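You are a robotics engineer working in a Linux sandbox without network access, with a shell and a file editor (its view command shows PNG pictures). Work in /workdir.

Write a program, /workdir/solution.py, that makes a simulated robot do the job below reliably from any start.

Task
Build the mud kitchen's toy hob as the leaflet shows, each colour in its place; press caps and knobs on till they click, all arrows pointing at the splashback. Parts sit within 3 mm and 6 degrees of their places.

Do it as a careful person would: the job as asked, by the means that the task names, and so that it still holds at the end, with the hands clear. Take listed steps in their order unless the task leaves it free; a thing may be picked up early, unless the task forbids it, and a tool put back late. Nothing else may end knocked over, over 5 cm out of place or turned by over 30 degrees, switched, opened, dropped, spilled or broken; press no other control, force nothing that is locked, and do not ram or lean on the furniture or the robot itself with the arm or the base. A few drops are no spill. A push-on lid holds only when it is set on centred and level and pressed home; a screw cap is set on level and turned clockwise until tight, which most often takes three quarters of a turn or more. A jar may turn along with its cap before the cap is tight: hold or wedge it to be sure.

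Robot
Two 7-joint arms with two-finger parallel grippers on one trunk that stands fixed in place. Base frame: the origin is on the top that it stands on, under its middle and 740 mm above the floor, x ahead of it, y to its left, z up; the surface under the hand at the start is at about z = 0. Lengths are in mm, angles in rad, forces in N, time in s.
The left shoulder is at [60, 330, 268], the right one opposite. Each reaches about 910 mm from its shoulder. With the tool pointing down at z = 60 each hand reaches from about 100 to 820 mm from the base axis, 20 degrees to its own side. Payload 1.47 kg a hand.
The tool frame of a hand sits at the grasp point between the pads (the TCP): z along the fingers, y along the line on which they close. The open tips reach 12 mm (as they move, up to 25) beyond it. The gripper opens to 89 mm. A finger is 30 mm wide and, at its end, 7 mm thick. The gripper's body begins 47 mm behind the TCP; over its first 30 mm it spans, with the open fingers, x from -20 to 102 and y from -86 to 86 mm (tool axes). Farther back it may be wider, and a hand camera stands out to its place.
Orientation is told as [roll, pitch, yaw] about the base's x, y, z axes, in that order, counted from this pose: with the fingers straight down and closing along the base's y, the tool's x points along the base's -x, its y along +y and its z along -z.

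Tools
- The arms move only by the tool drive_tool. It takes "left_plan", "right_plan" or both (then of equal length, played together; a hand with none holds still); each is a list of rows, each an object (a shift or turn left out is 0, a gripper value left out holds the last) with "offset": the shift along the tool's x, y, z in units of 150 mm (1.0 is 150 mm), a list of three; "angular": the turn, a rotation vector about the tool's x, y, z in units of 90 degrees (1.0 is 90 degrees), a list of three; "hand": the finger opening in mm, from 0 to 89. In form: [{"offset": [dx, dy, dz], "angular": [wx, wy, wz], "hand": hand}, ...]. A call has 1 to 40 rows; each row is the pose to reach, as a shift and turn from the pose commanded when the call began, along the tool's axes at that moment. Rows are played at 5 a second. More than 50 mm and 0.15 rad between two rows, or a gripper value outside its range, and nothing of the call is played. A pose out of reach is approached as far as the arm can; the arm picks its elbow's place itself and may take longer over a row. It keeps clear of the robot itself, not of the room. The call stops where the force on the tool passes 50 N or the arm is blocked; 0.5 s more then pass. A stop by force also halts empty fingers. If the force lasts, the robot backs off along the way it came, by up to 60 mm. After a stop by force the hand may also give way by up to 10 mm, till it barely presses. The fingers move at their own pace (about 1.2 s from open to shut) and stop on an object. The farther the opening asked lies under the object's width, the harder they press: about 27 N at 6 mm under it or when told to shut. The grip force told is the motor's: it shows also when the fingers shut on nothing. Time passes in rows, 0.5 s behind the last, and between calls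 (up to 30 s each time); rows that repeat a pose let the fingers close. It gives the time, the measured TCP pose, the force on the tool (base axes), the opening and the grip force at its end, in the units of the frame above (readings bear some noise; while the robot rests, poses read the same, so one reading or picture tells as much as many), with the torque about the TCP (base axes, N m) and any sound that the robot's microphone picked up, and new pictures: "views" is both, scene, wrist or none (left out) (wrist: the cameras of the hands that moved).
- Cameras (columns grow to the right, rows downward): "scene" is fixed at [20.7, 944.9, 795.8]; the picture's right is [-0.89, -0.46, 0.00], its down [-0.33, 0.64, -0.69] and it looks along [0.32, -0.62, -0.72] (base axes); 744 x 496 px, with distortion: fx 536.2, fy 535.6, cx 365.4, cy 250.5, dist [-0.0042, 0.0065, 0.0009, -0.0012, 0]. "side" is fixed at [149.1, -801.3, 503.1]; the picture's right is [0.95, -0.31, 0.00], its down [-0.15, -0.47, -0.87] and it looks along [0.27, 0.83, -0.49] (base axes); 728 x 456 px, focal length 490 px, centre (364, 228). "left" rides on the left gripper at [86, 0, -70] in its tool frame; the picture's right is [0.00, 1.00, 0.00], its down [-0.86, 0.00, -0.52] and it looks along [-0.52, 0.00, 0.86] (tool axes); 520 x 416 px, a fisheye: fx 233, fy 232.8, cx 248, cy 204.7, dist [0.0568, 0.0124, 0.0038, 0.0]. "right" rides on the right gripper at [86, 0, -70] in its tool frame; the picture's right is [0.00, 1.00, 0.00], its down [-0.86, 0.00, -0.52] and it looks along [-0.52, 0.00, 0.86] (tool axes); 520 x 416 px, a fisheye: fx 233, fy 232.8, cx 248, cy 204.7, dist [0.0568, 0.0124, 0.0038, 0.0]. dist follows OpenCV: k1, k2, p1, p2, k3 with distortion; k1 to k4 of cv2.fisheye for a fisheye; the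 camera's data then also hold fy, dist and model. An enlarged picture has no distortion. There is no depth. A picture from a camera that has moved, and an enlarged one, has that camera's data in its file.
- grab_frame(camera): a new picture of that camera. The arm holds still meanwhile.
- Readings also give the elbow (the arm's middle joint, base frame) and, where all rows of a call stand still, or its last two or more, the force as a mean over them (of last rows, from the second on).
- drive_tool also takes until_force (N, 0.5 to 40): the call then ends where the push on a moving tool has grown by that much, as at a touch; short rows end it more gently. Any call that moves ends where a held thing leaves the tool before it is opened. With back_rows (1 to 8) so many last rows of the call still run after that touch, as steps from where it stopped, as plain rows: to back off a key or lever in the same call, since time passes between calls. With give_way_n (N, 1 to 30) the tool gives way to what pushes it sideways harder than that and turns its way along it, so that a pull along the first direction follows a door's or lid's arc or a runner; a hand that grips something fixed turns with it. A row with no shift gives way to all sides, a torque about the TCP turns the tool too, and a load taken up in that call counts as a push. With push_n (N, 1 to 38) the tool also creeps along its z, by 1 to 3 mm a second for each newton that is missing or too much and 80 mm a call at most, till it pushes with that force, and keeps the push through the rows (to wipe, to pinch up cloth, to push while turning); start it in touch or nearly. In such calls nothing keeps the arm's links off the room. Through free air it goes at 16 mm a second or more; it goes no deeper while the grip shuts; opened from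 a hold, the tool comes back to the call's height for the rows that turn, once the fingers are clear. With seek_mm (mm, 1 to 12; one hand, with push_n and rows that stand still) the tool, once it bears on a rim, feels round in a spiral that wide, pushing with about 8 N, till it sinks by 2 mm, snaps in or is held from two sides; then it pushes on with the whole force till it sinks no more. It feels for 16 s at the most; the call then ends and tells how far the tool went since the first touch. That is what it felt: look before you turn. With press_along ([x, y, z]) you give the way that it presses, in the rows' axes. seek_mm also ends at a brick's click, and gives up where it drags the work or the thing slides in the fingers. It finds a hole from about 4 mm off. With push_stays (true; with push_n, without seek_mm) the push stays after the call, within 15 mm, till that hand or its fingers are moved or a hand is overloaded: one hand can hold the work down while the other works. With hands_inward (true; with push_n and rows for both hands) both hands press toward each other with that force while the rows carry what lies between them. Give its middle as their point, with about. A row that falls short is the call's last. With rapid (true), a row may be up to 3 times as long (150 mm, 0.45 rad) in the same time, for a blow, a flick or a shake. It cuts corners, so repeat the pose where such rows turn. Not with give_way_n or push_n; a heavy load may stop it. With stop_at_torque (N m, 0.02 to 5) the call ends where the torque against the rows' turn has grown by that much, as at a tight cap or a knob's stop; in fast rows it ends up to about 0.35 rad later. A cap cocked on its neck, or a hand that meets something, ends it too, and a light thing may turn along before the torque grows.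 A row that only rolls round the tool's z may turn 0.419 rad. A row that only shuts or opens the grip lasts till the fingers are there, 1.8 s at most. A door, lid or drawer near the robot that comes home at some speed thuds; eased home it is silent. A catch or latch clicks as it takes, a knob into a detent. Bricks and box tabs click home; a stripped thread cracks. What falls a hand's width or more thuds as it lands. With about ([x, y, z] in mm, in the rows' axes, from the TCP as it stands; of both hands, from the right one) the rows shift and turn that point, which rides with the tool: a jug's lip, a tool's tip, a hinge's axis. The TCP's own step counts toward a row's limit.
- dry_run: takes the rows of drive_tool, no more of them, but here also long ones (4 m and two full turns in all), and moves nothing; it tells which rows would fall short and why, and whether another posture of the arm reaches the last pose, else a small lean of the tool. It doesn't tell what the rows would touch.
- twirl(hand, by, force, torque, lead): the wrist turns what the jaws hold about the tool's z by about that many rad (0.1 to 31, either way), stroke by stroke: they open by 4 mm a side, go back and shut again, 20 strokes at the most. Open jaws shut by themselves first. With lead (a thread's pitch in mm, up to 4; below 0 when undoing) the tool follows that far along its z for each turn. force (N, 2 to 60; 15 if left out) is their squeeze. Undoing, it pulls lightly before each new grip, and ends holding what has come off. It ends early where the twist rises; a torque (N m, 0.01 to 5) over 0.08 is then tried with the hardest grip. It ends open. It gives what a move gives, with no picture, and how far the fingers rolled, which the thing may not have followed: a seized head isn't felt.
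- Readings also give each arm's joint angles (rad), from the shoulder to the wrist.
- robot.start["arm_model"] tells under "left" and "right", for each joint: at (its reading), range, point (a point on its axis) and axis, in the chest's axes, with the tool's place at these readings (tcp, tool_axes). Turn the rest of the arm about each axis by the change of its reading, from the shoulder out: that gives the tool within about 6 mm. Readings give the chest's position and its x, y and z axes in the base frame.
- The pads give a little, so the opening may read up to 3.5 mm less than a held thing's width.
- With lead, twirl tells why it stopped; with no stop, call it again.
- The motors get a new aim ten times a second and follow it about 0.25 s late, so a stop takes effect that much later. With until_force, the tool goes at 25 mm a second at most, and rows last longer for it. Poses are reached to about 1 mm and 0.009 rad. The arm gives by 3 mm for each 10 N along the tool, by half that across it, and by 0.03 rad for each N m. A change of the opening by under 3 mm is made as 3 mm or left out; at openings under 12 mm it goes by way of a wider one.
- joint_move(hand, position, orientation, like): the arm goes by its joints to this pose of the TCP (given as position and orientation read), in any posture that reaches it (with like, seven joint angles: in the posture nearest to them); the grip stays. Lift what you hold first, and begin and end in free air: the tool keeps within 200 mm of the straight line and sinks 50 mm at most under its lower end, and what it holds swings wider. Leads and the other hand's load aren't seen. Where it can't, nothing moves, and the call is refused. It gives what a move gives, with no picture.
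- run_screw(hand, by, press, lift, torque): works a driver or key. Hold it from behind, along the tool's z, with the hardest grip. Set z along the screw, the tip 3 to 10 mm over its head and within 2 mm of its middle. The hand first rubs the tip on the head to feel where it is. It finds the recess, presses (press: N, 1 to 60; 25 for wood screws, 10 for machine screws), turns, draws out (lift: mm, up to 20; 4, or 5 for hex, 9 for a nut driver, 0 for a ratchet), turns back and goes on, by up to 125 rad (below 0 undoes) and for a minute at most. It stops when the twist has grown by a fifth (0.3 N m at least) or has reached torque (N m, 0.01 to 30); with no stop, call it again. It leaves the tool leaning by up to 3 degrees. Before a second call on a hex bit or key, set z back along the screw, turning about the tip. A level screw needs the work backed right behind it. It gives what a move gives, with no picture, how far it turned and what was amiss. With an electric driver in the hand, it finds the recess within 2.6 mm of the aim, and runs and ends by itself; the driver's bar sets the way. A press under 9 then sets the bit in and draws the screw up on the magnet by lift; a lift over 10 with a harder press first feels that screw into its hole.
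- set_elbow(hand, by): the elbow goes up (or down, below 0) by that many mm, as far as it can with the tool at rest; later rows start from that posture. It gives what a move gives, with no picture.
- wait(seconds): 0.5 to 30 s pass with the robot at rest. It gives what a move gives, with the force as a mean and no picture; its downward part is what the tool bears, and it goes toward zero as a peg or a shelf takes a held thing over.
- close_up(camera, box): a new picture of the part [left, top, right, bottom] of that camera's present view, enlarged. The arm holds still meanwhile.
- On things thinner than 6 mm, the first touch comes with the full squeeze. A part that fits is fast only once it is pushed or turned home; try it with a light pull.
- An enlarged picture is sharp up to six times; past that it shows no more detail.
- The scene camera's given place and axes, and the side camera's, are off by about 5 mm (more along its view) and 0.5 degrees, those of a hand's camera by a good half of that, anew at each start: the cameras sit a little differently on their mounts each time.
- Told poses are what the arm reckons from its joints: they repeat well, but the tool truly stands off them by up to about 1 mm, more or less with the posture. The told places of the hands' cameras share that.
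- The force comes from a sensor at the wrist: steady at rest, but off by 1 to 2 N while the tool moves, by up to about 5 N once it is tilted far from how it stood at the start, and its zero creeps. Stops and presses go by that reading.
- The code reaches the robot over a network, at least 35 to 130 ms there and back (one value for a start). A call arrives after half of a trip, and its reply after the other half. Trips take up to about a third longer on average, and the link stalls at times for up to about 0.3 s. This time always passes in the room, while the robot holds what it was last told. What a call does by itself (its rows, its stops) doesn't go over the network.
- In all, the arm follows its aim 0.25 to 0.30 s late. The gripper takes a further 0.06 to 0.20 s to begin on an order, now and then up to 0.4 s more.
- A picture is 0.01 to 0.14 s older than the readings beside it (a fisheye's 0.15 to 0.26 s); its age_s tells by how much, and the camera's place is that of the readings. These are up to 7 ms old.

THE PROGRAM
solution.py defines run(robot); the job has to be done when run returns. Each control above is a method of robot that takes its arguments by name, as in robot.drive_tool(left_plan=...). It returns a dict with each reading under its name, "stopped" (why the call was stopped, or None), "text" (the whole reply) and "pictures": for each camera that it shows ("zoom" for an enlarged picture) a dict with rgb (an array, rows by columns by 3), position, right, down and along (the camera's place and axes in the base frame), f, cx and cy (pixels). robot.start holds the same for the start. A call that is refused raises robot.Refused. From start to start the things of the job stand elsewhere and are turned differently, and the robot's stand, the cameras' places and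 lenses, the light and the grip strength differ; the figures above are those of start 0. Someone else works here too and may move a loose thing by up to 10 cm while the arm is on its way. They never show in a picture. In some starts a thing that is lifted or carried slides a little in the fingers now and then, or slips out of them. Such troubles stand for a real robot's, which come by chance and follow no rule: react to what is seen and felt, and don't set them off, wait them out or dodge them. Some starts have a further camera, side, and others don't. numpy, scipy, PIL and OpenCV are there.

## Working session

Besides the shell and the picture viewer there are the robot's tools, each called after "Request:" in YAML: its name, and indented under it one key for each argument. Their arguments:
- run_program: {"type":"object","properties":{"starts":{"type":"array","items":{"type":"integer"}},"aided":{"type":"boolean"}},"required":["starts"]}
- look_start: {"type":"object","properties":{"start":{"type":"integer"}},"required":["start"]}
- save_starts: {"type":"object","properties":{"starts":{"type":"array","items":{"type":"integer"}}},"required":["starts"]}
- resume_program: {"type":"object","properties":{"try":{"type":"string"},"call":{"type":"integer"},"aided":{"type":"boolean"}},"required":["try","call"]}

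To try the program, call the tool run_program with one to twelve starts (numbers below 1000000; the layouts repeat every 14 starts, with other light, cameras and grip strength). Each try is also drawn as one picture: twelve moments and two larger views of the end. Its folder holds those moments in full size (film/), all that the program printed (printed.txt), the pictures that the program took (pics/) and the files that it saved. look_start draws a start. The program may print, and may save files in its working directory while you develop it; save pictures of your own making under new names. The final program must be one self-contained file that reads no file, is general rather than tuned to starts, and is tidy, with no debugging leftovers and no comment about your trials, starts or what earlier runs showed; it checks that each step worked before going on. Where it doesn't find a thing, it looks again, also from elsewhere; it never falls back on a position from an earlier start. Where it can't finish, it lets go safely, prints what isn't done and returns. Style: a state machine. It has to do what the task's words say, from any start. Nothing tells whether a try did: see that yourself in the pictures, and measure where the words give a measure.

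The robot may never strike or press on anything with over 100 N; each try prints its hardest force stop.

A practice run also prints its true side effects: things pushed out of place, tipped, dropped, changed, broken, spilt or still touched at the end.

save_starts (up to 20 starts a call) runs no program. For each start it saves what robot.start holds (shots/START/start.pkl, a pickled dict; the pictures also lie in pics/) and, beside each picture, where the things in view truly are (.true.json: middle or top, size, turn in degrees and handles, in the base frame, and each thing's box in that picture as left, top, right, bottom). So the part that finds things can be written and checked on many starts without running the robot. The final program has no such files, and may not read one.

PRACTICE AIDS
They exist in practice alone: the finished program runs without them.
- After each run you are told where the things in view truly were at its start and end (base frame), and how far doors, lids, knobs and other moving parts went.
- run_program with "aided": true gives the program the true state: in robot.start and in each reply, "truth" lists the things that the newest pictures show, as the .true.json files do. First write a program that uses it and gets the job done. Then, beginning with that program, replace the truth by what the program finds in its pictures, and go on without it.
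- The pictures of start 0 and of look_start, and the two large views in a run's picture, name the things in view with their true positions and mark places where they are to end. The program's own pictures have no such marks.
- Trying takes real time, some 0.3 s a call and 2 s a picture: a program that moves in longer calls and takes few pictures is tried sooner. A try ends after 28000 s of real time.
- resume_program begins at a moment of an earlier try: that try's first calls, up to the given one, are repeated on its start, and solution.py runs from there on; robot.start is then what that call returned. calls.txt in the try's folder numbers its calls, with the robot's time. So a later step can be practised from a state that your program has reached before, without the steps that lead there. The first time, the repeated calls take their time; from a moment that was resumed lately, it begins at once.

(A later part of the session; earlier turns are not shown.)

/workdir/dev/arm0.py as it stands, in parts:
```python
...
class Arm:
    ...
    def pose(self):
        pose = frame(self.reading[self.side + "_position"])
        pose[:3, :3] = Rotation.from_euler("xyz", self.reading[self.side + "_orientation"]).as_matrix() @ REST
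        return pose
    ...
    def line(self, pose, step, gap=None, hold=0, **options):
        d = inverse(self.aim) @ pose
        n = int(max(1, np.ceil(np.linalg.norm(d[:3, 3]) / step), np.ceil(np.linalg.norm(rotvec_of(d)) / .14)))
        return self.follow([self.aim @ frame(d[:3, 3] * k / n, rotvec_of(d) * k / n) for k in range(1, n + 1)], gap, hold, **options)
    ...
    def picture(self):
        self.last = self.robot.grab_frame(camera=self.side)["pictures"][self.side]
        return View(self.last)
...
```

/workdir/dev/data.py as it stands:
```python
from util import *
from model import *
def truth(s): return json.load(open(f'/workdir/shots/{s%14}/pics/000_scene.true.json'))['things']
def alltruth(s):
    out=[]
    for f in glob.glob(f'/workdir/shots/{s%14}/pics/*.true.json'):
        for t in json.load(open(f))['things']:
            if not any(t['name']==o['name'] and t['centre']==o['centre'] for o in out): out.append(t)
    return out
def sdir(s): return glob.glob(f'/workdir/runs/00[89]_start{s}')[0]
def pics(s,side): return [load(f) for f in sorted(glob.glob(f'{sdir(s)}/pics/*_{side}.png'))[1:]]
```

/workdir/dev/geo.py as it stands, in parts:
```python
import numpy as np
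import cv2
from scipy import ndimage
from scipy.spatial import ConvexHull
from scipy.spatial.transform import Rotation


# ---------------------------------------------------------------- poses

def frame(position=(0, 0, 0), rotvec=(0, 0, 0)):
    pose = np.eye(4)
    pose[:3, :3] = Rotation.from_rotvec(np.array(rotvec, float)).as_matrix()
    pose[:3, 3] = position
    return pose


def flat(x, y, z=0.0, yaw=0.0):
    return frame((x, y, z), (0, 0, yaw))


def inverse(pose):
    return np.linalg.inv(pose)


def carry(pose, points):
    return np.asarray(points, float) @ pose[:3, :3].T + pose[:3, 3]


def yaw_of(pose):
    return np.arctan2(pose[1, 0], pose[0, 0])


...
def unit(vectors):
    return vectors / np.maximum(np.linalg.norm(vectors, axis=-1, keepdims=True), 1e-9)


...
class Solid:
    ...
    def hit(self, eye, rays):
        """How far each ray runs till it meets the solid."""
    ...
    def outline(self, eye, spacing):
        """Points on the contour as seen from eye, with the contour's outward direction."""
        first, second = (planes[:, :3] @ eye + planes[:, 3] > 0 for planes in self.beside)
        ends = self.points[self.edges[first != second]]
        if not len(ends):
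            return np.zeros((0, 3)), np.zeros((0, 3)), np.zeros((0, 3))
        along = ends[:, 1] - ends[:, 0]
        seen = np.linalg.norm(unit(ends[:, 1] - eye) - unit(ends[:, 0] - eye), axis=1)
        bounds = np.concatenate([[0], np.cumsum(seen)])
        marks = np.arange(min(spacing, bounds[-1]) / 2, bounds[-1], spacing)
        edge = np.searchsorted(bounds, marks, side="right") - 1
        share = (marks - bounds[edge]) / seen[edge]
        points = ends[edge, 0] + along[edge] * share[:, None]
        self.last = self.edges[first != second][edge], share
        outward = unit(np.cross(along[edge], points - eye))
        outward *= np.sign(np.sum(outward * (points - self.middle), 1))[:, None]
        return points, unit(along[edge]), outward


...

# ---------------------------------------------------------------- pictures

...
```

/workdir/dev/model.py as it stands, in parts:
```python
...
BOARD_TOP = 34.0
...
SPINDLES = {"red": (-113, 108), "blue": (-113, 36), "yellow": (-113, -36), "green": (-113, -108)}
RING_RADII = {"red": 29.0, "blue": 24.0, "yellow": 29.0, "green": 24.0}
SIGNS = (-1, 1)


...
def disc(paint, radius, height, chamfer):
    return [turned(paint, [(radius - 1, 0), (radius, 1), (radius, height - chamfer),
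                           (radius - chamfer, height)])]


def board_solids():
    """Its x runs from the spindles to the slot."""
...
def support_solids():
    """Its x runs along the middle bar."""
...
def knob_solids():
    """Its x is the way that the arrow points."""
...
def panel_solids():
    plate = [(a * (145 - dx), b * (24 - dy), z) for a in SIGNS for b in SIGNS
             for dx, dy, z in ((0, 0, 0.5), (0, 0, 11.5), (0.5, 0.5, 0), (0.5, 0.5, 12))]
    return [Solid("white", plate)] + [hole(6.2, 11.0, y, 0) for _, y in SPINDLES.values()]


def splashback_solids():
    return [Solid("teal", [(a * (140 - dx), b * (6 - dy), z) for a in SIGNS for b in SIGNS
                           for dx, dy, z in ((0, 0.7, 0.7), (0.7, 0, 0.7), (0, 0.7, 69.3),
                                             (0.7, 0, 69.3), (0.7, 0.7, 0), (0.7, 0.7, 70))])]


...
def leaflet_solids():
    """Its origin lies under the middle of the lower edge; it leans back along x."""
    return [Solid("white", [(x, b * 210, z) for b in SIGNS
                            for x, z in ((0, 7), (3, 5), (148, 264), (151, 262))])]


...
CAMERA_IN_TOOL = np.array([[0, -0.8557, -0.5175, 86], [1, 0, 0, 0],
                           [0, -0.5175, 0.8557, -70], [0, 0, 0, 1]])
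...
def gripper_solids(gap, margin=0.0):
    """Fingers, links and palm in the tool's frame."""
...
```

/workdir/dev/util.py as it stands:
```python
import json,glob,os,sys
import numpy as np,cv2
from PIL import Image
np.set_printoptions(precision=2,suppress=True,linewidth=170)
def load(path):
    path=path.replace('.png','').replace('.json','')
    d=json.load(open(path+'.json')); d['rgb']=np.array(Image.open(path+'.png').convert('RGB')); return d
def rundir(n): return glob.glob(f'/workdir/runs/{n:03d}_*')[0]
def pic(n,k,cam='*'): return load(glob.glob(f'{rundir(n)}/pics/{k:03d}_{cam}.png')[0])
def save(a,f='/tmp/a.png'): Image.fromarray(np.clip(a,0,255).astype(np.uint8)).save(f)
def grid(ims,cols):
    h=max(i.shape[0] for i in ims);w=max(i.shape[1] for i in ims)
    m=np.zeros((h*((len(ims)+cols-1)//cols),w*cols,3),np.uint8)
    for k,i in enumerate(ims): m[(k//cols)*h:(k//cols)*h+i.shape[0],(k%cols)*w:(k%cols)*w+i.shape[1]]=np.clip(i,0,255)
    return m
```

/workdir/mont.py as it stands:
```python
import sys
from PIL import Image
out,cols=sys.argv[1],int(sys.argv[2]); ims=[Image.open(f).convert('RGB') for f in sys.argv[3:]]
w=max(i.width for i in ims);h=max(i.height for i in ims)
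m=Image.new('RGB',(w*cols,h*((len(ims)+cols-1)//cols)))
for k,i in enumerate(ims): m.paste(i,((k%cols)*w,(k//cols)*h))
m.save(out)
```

View /tmp/a.png

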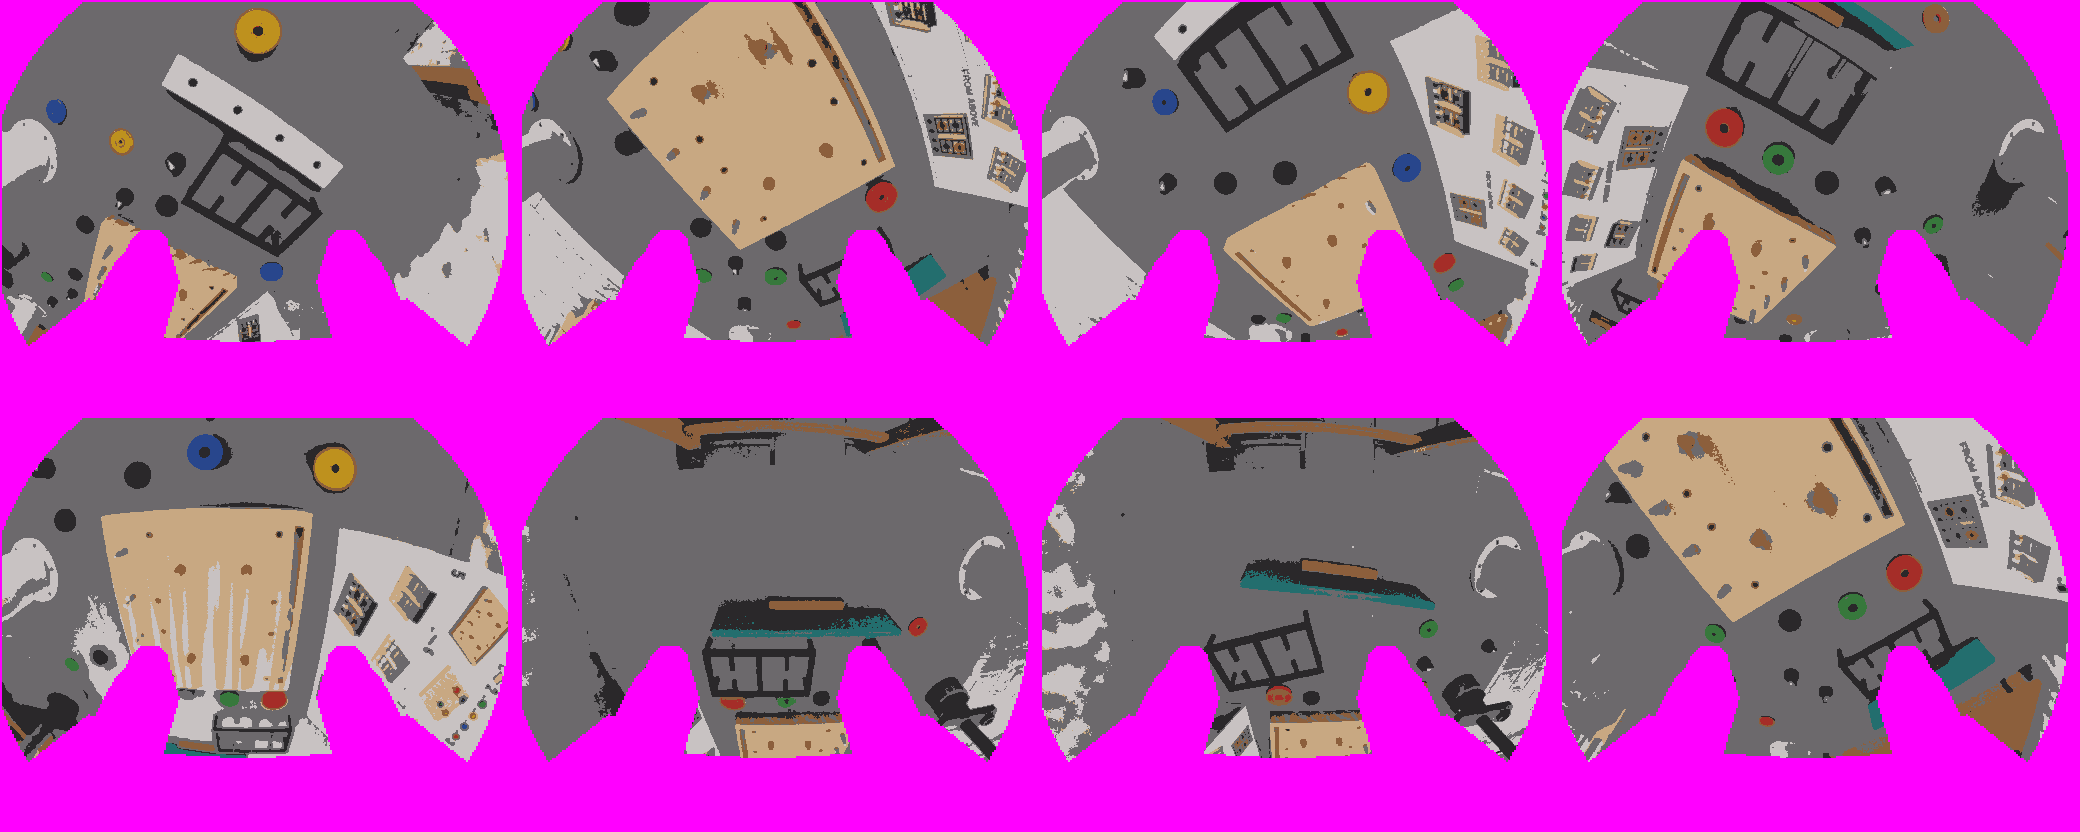

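```bash
cd /workdir/dev; python3 - <<'E'
import re
g=open('geo.py').read()
g=g.replace('''        self.last = self.edges[first != second][edge], share
''','')
g=g[:g.index('# ---------------------------------------------------------------- pictures')]
g=g.replace('''import numpy as np
import cv2
from scipy import ndimage
''','''from dataclasses import dataclass
from functools import cached_property

import cv2
import numpy as np
from scipy import ndimage
''')
g+='''class Body:
    """Solids that move as one."""

    def __init__(self, solids, pose):
        self.solids, self.pose = solids, pose

    @property
    def place(self):
        return self.pose[:3, 3]

    @property
    def corners(self):
        return carry(self.pose, np.concatenate([solid.points for solid in self.solids]))
'''
open('geo.py','w').write(g)
E
cat > track.py <<'E'
from geo import *  # dev
# ---------------------------------------------------------------- pictures

PAINTS = {
    "table": (108, 105, 108), "wood": (200, 168, 130), "copper": (160, 95, 58),
    "steel": (140, 135, 138), "hole": (70, 50, 35), "black": (42, 40, 42),
    "white": (200, 194, 194), "teal": (35, 110, 110), "oak": (140, 95, 60),
    "red": (165, 45, 40), "blue": (40, 70, 140), "yellow": (190, 145, 30),
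    "green": (55, 120, 60), "robot": (0, 0, 0),
}
PAINT_INDEX = {name: index for index, name in enumerate(PAINTS)}
PAINT_COLOURS = np.array(list(PAINTS.values()), float)
IMAGE_CIRCLE = 1.12


def first_hit(bodies, eye, points):
    """Index of the body (-1: none) and of the paint seen in the direction of each point."""
    rays = unit(points - eye)
    depth = np.full(len(rays), np.inf)
    owner = np.full(len(rays), -1)
    paint = np.full(len(rays), PAINT_INDEX["table"])
    for index, body in enumerate(bodies):
        local_eye, local_rays = carry(inverse(body.pose), eye), rays @ body.pose[:3, :3]
        for solid in body.solids:
            run = solid.hit(local_eye, local_rays)
            nearer = run < depth
            depth[nearer], owner[nearer] = run[nearer], index
            paint[nearer] = PAINT_INDEX[solid.paint]
    return owner, paint


def tone(colours, table):
    """Lightness and chroma (its angle is the hue), both against the colour of the table."""
    ratio = np.log((np.asarray(colours, np.float32) + 8) / (np.asarray(table, np.float32) + 8))
    return ratio.mean(-1), ratio @ np.exp(2j * np.pi / 3 * np.arange(3)).astype(np.complex64)


def likeness(paint, lightness, chroma):
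    """From 0 to 1, how much a tone looks like the paint."""
    if paint == "black":
        return np.clip((-lightness - 0.25) / 0.5, 0, 1) * (np.abs(chroma) < 0.5)
    if paint == "white":
        return np.clip((lightness - 0.15) / 0.3, 0, 1) * (np.abs(chroma) < 0.25)
    ratio = chroma / tone(PAINTS[paint], PAINTS["table"])[1]
    return np.exp(-(np.log(np.abs(ratio) + 1e-6) / 1.0) ** 4 - (np.angle(ratio) / 0.4) ** 4)


class View:
    """A picture of a hand camera, whose frame is right, down, along."""

    def __init__(self, picture, mount=np.eye(4), hand=()):
        self.rgb = np.asarray(picture["rgb"], np.float32)
        self.told = frame(picture["position"])
        axes = np.column_stack([picture[name] for name in ("right", "down", "along")])
        self.told[:3, :3] = Rotation.from_matrix(axes).as_matrix()
        self.pose = self.told @ mount
        self.hand = list(hand)
        self.focal = np.array([picture["f"], picture.get("fy", picture["f"])])
        self.centre = np.array([picture["cx"], picture["cy"]]) - 0.5
        self.size = np.array(self.rgb.shape[1::-1])
        self.fisheye = picture.get("model") == "fisheye"
        self.dist = picture.get("dist")

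    @property
    def eye(self):
        return self.pose[:3, 3]

    def spread(self, angle):
        """How far from the picture's centre, in focal lengths, a ray at this angle shows."""
        if self.fisheye:
            return angle * np.polyval([*self.dist[::-1], 1.0], angle ** 2)
        return np.tan(angle)

    def project(self, points, pose=None):
        local = carry(inverse(self.pose if pose is None else pose), points)
        across = np.maximum(np.hypot(local[..., 0], local[..., 1]), 1e-9)
        spread = self.spread(np.minimum(np.arctan2(across, local[..., 2]), 1.5))
        return local[..., :2] * (spread / across)[..., None] * self.focal + self.centre

    def rays(self, pixels):
        plane = (pixels - self.centre) / self.focal
        angles = np.linspace(0, 1.5, 300)
        angle = np.interp(np.linalg.norm(plane, axis=-1), self.spread(angles), angles)[..., None]
        return np.concatenate([unit(plane) * np.sin(angle), np.cos(angle)], -1) @ self.pose[:3, :3].T

    def holds(self, pixels, margin=1.0):
        inside = np.all((pixels >= margin) & (pixels <= self.size - 1 - margin), axis=-1)
        if self.fisheye:
            inside &= np.linalg.norm((pixels - self.centre) / self.focal, axis=-1) < IMAGE_CIRCLE
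        return inside

    @cached_property
    def backdrop(self):
        """A quarter-size mask of what the hand doesn't hide, and the table's colour in it."""
        pixels = np.stack(np.meshgrid(*(np.arange(1.5, size, 4) for size in self.size)), -1)
        rays = self.rays(pixels)
        hidden = first_hit(self.hand, self.eye, self.eye + rays.reshape(-1, 3))[0] >= 0
        free = self.holds(pixels) & ~ndimage.binary_dilation(hidden.reshape(rays.shape[:2]), iterations=2)
        colours = sample(self.rgb, pixels)[free & (rays[..., 2] < -0.6)]
        greys = colours[np.ptp(colours, axis=1) < 0.25 * colours.max(1)]
        return free.astype(np.float32), np.median(greys, 0) if len(greys) else PAINTS["table"]


def sample(image, pixels, border=cv2.BORDER_REPLICATE):
    pixels = np.asarray(pixels, np.float32)
    return cv2.remap(image, pixels[..., 0], pixels[..., 1], cv2.INTER_LINEAR, borderMode=border)


# ---------------------------------------------------------------- fitting shapes to pictures

class Edges:
    """The contour points of a body that a view shows, each paired with an edge in the picture."""

    def __init__(self, view, body, others, reach):
        self.view = view
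        eye = carry(inverse(body.pose), view.eye)
        spacing = (3.0 if view.fisheye else 6.0) / view.focal[0]
        pieces = [solid.outline(eye, spacing) for solid in body.solids]
        local, along, outward = (np.concatenate(column) for column in zip(*pieces))
        paint = np.repeat([PAINT_INDEX[solid.paint] for solid in body.solids],
                          [len(piece[0]) for piece in pieces])
        points = carry(body.pose, local)
        along, outward = along @ body.pose[:3, :3].T, outward @ body.pose[:3, :3].T
        pixel_size = np.linalg.norm(points - view.eye, axis=1)[:, None] / view.focal[0]
        nudge = outward * np.maximum(1.5 * pixel_size, 0.6)
        keep = np.nonzero(view.holds(view.project(points), 4))[0]
        probes = np.concatenate([(points + times * nudge)[keep] for times in (-1, 1, 2.5)])
        owner, shown = first_hit([body, *others, *view.hand], view.eye, probes)
        inside, outside, farther = shown.reshape(3, -1)
        clear = ((owner[:len(keep)] == 0) & (inside == paint[keep]) & (outside != inside)
                 & (outside == farther) & (outside != PAINT_INDEX["robot"]))
        keep, inside, outside = keep[clear], inside[clear], outside[clear]
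        self.local, self.paint, self.pixel_size = local[keep], inside, pixel_size[keep, 0]
        points = points[keep]
        self.pixels = view.project(points)
        tangent = unit(view.project(points + 0.1 * along[keep]) - self.pixels)
        self.normal = tangent[:, ::-1] * [1, -1]
        away = view.project(points + 0.1 * outward[keep]) - self.pixels
        self.normal *= np.sign(np.sum(self.normal * away, 1))[:, None]
        self.offset, self.strength = np.zeros(len(keep)), np.zeros(len(keep))
        if len(keep):
            self.search(tangent, PAINT_COLOURS[outside] - PAINT_COLOURS[inside], reach)
        self.noise = np.hypot(0.15, 0.5 * self.pixel_size)
        self.weights = (self.strength > 0.08) / self.noise ** 2

    def search(self, tangent, change, reach):
        """Looks across the contour for the step in colour that its two paints should make."""
        half = 20
        step = np.maximum(reach / self.pixel_size, 2.0) / half
        across = np.arange(-half, half + 1) * step[:, None]
        width = np.maximum(step, 0.8)[:, None]
        gauge = change - 0.75 * change.mean(1, keepdims=True)
        gauge /= np.sum(gauge * change, 1, keepdims=True)
        response = np.zeros(across.shape)
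        for sideways in (-1.2, 0.0, 1.2):
            for sign in SIGNS:
                pixels = ((self.pixels + sideways * tangent)[:, None]
                          + (across + sign * width)[..., None] * self.normal[:, None])
                response += sign * np.einsum("nsc,nc->ns", sample(self.view.rgb, pixels), gauge) / 3
        response = ndimage.gaussian_filter1d(response, 1.0, axis=1)
        nearness = np.exp(-0.5 * (np.arange(-half, half + 1) / half) ** 2)
        peaks = (response[:, 1:-1] >= response[:, :-2]) & (response[:, 1:-1] > response[:, 2:])
        best = np.argmax(np.where(peaks, (response * nearness)[:, 1:-1], -1), axis=1) + 1
        rows = np.arange(len(best))
        before, at, after = (response[rows, best + k] for k in (-1, 0, 1))
        between = np.clip(0.5 * (after - before) / np.maximum(2 * at - before - after, 1e-6), -1, 1)
        self.offset = (best - half + between) * step
        self.strength = np.where(peaks[rows, best - 1], at, 0.0)

    def misses(self, pose, camera=None):
        """In mm, how far the picture's edges lie outside the contour of the body at pose."""
        moved = self.view.project(carry(pose, self.local), camera) - self.pixels
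        return (self.offset - np.sum(moved * self.normal, 1)) * self.pixel_size

    def agree(self, pose):
        return (self.weights > 0) & (np.abs(self.misses(pose)) < 0.3 + 1.5 * self.noise)


def robust_solve(residuals, start, sigmas, weights, tolerance):
    """Least squares that ignores residuals far beyond tolerance; sigmas hold the answer near 0."""
    free = np.nonzero(sigmas)[0]
    base = residuals(start)
    slopes = np.column_stack([(residuals(start + step) - base) / 0.001
                              for step in np.diag(sigmas)[free] * 0.001])
    scaled = start[free] / sigmas[free]
    base = base - slopes @ scaled
    for scale in np.geomspace(4, 1, 8) * tolerance:
        trust = weights / (1 + ((base + slopes @ scaled) / scale) ** 2) ** 2
        normal = slopes.T @ (slopes * trust[:, None]) + np.eye(len(free))
        scaled = np.linalg.solve(normal, -slopes.T @ (trust * base))
    answer = np.zeros(len(sigmas))
    answer[free] = scaled * sigmas[free]
    return answer


def fit(body, views, others, sigmas, reaches, axes=None):
    """Moves a body onto its edges in the views and tells what share of its contour they bear out.

    sigmas say how freely it may shift along and turn about the given axes (else its own).
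    """
    axes = body.pose if axes is None else axes
    rest = inverse(axes) @ body.pose
    sigmas, change, found = np.array(sigmas, float), np.zeros(6), []

    def moved(by):
        return axes @ frame(by[:3], by[3:]) @ rest

    for reach in reaches:
        found = [Edges(view, body, others, reach) for view in views]
        if not any(len(edges.local) for edges in found):
            return 0.0
        change = robust_solve(lambda by: np.concatenate([edges.misses(moved(by)) for edges in found]),
                              change, sigmas, np.concatenate([edges.weights for edges in found]),
                              max(reach / 2, 0.6))
        body.pose = moved(change)
    agree = np.concatenate([edges.agree(body.pose) for edges in found])
    return agree.sum() / (len(agree) + 5)
E
python3 - <<'E'
g=open('/workdir/dev/geo.py').read()
g=g.replace('''from scipy.spatial.transform import Rotation

''','''from scipy.spatial.transform import Rotation

SIGNS = (-1, 1)

''',1)
open('/workdir/dev/geo.py','w').write(g)
m=open('/workdir/dev/model.py').read()
m=m.replace('SIGNS = (-1, 1)\n','')
open('/workdir/dev/model.py','w').write(m)
E
cat > find.py <<'E'
from model import *  # dev
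# ---------------------------------------------------------------- finding things

@dataclass(eq=False)
class Kind:
    name: str
    solids: list
    count: int
    level: float            # height at which its outline is looked for
    period: float           # it looks the same after this turn; 0 if it is round
    rest: float = 0.0       # height of its foot while it waits on the table


class Thing(Body):
    def __init__(self, kind, pose):
        super().__init__(kind.solids, pose)
        self.kind = kind


BOARD = Kind("board", board_solids(), 1, BOARD_TOP, 2 * np.pi)
LEAFLET = Kind("leaflet", leaflet_solids(), 1, 20, 2 * np.pi)
RINGS = {colour: Kind(colour + " ring", disc(colour, radius, 13, 1), 1, 10, 0)
         for colour, radius in RING_RADII.items()}
COLLARS = {colour: Kind(colour + " collar", disc(colour, 20.5, 8, 1), 1, 10, 0) for colour in SPINDLES}
CAP = Kind("cap", disc("black", 19, 14, 2), 4, 10, 0)
KNOB = Kind("knob", knob_solids(), 4, 10, 2 * np.pi)
SUPPORT = Kind("pan support", support_solids(), 2, 44, np.pi)
PANEL = Kind("knob panel", panel_solids(), 1, 10, np.pi)
SPLASHBACK = Kind("splashback", splashback_solids(), 1, 44, np.pi, 6.0)
PARTS = [*RINGS.values(), *COLLARS.values(), CAP, KNOB, SUPPORT, PANEL, SPLASHBACK]


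class Chart:
    """The views laid over each other as a map of level planes."""

    def __init__(self, views, low, high, cell=2.0):
        self.views, self.low, self.cell = views, np.array(low, float), cell
        self.xs, self.ys = (np.arange(a, b, cell) for a, b in zip(low, high))
        self.layers = {}

    def layer(self, z):
        if z not in self.layers:
            self.layers[z] = []
            for view in self.views:
                rows = np.nonzero(np.abs(self.xs - view.eye[0]) < 1.1 * view.eye[2])[0]
                columns = np.nonzero(np.abs(self.ys - view.eye[1]) < 1.1 * view.eye[2])[0]
                if not len(rows) or not len(columns):
                    continue
                points = np.stack(np.meshgrid(self.xs[rows], self.ys[columns], [z], indexing="ij"), -1)[:, :, 0]
                pixels = view.project(points)
                free, table = view.backdrop
                steepness = np.maximum(unit(view.eye - points)[..., 2] - 0.65, 0)
                weight = sample(free, (pixels - 1.5) / 4, cv2.BORDER_CONSTANT) * steepness ** 2
                window = np.s_[rows[0]:rows[-1] + 1, columns[0]:columns[-1] + 1]
                self.layers[z].append((window, weight, tone(sample(view.rgb, pixels), table)))
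        return self.layers[z]

    def paint(self, paint, z):
        total = np.zeros((len(self.xs), len(self.ys)), np.float32)
        weights = np.full_like(total, 1e-3)
        for window, weight, tones in self.layer(z):
            total[window] += weight * likeness(paint, *tones)
            weights[window] += weight
        return total / weights

    def stencil(self, kind, yaw):
        """Positive on the kind's cross-section, negative just around it."""
        solids = [solid for solid in kind.solids if not solid.sunk and
                  solid.points[:, 2].min() <= kind.level + 3 and solid.points[:, 2].max() >= kind.level - 3]
        border = int(np.ceil(8 / self.cell))
        half = int(max(np.linalg.norm(solid.points[:, :2], axis=1).max() for solid in solids) / self.cell) + border + 1
        inside = np.zeros((2 * half + 1,) * 2, np.uint8)
        for solid in solids:
            corners = (carry(flat(0, 0, 0, yaw), solid.points)[:, 1::-1] / self.cell + half) * 16
            cv2.fillConvexPoly(inside, cv2.convexHull(corners.astype(np.int32)), 1, shift=4)
        around = (cv2.distanceTransform(1 - inside, cv2.DIST_L2, 3) <= border) & (inside == 0)
        return (inside / inside.sum() - around / around.sum()).astype(np.float32)

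    def guesses(self, kind, count):
        """The poses at which the map looks most like the kind, with their scores."""
        paint = self.paint(kind.solids[0].paint, kind.level)
        size = max(np.linalg.norm(solid.points[:, :2], axis=1).max() for solid in kind.solids)
        yaws = np.arange(0, kind.period, 10 / size) if size > 50 else np.zeros(1)
        best, best_yaw = np.full(paint.shape, -1, np.float32), np.zeros(paint.shape)
        for yaw in yaws:
            score = cv2.filter2D(paint, -1, self.stencil(kind, yaw), borderType=cv2.BORDER_CONSTANT)
            best_yaw[score > best] = yaw
            best = np.maximum(best, score)
        found = []
        for _ in range(count):
            row, column = np.unravel_index(best.argmax(), best.shape)
            found.append((best[row, column], flat(self.xs[row], self.ys[column], kind.rest, best_yaw[row, column])))
            cv2.circle(best, (int(column), int(row)), int(min(size + 10, 70) / self.cell), -1, -1)
        return found
E
cat > f1.py <<'E'
from data import *
from find import *
import time
def mk(p,M=np.eye(4)):
    v=View(p,M); v.hand=[Body(gripper_solids(89,2),v.told@inverse(CAMERA_IN_TOOL))]; return v
if __name__=='__main__':
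  for s in map(int,sys.argv[1:]):
    views=[mk(p) for side in('left','right') for p in pics(s,side)[:6]]
    t=time.time()
    ch=Chart(views,(-60,-900),(800,900))
    for k in [BOARD,LEAFLET]+PARTS:
        t=time.time(); g=ch.guesses(k,k.count+(5 if k in(CAP,KNOB) else 2))
        print(k.name,'%.1fs'%(time.time()-t),' '.join('%.2f(%d,%d,%d)'%(sc,p[0,3],p[1,3],np.degrees(yaw_of(p))) for sc,p in g))
    im=np.zeros((len(ch.xs),len(ch.ys),3))+100
    for k,z in [(c,10) for c in('wood','red','blue','green','yellow','black','white')]+[('teal',44)]:
        e=ch.paint(k,z)[...,None]; im=im*(1-e)+e*np.array(PAINTS[k])*(k!='black')
    save(grid([im[::-1,::-1],(255*ch.paint('black',44))[::-1,::-1,None]],1))
E
python3 f1.py 140
```

```text
board 3.2s 0.67(398,156,2) 0.62(100,-770,90) 0.55(390,86,-86)
leaflet 3.4s 0.51(616,104,0) 0.51(766,104,179) 0.40(614,200,0)
red ring 0.4s 0.77(516,-76,0) 0.49(194,-344,0) 0.02(514,-114,0)
blue ring 0.3s 0.84(586,362,0) 0.71(92,434,0) 0.00(592,-276,0)
yellow ring 0.3s 0.86(314,688,0) 0.51(222,444,0) 0.04(472,70,0)
green ring 0.3s 0.75(260,-142,0) 0.64(126,-60,0) 0.01(258,-108,0)
red collar 0.3s 0.78(198,-348,0) 0.30(526,-80,0) 0.26(500,-64,0)
blue collar 0.3s 0.78(92,434,0) 0.49(582,366,0) 0.15(608,350,0)
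yellow collar 0.3s 0.84(226,448,0) 0.35(304,692,0) 0.27(330,676,0)
green collar 0.3s 0.79(128,-60,0) 0.49(258,-144,0) 0.09(270,-116,0)
cap 0.0s 0.70(212,42,0) 0.69(340,384,0) 0.66(150,-184,0) 0.64(268,356,0) 0.60(208,238,0) 0.58(318,464,0) 0.55(476,-538,0) 0.55(214,-66,0) 0.49(476,-602,0)
knob 0.0s 0.66(152,-182,0) 0.66(268,356,0) 0.59(214,-64,0) 0.57(318,466,0) 0.45(206,42,0) 0.45(8,810,0) 0.45(474,-544,0) 0.42(474,-598,0) 0.42(204,242,0)
pan support 0.7s 0.74(450,488,90) 0.47(404,-194,90) 0.40(538,488,90) 0.36(362,486,90)
knob panel 0.7s 0.82(390,586,0) 0.59(320,584,0) 0.58(462,586,0)
splashback 1.0s 0.57(470,-326,16) 0.47(538,-306,16) 0.45(400,-348,16)
```

View /tmp/a.png

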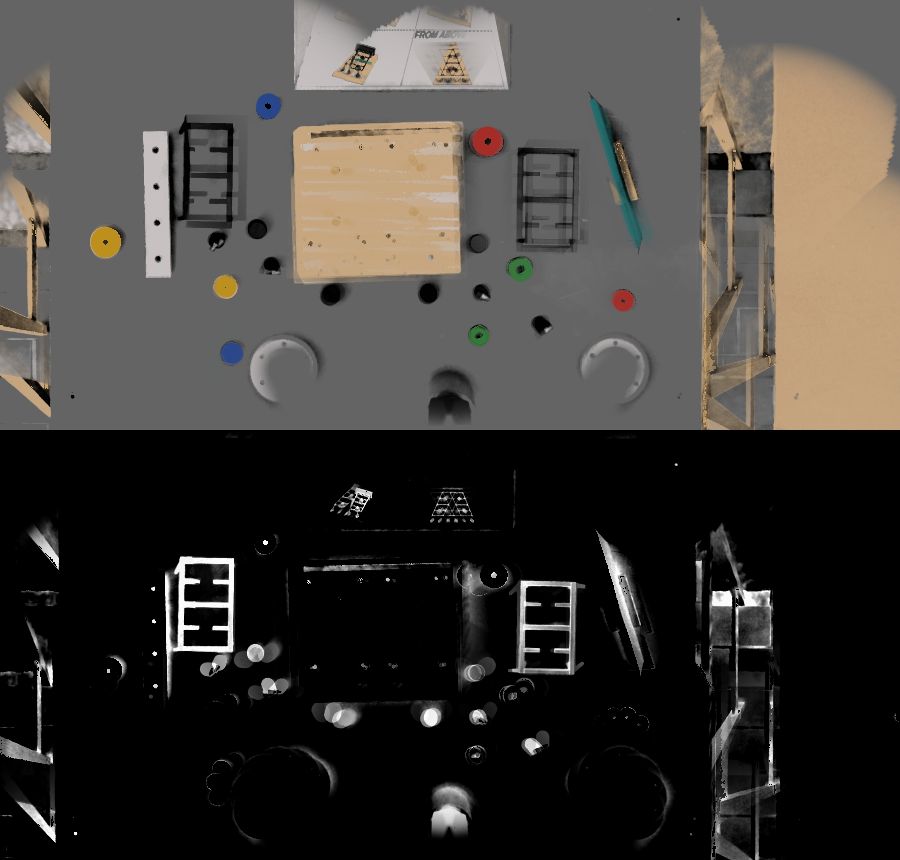

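```bash
cd /workdir/dev; cat > /tmp/post.py <<'E'
import sys;sys.path.insert(0,'/workdir/dev')
from f1 import *
s=140
vs=[mk(pics(s,'left')[5]),mk(pics(s,'right')[5]),mk(pics(s,'right')[3]),mk(pics(s,'left')[3])]
ims=[]
for v in vs:
    # vertical plane through y=0 or x=-20
    a,b=np.meshgrid(np.linspace(-300,200,500),np.linspace(400,-50,450))
    P=np.stack([a,0*a,b],-1)
    im=sample(v.rgb,v.project(P)).copy()
    for k in range(0,500,100): cv2.line(im,(k,0),(k,449),(255,255,0),1); cv2.line(im,(0,k),(499,k),(255,255,0),1)
    ims.append(im)
save(grid(ims,4))
E
python3 /tmp/post.py; cd ..; python3 mont.py /tmp/b.png 3 shots/{0,2,5}/pics/000_scene.png
```

```text
(no output)
```

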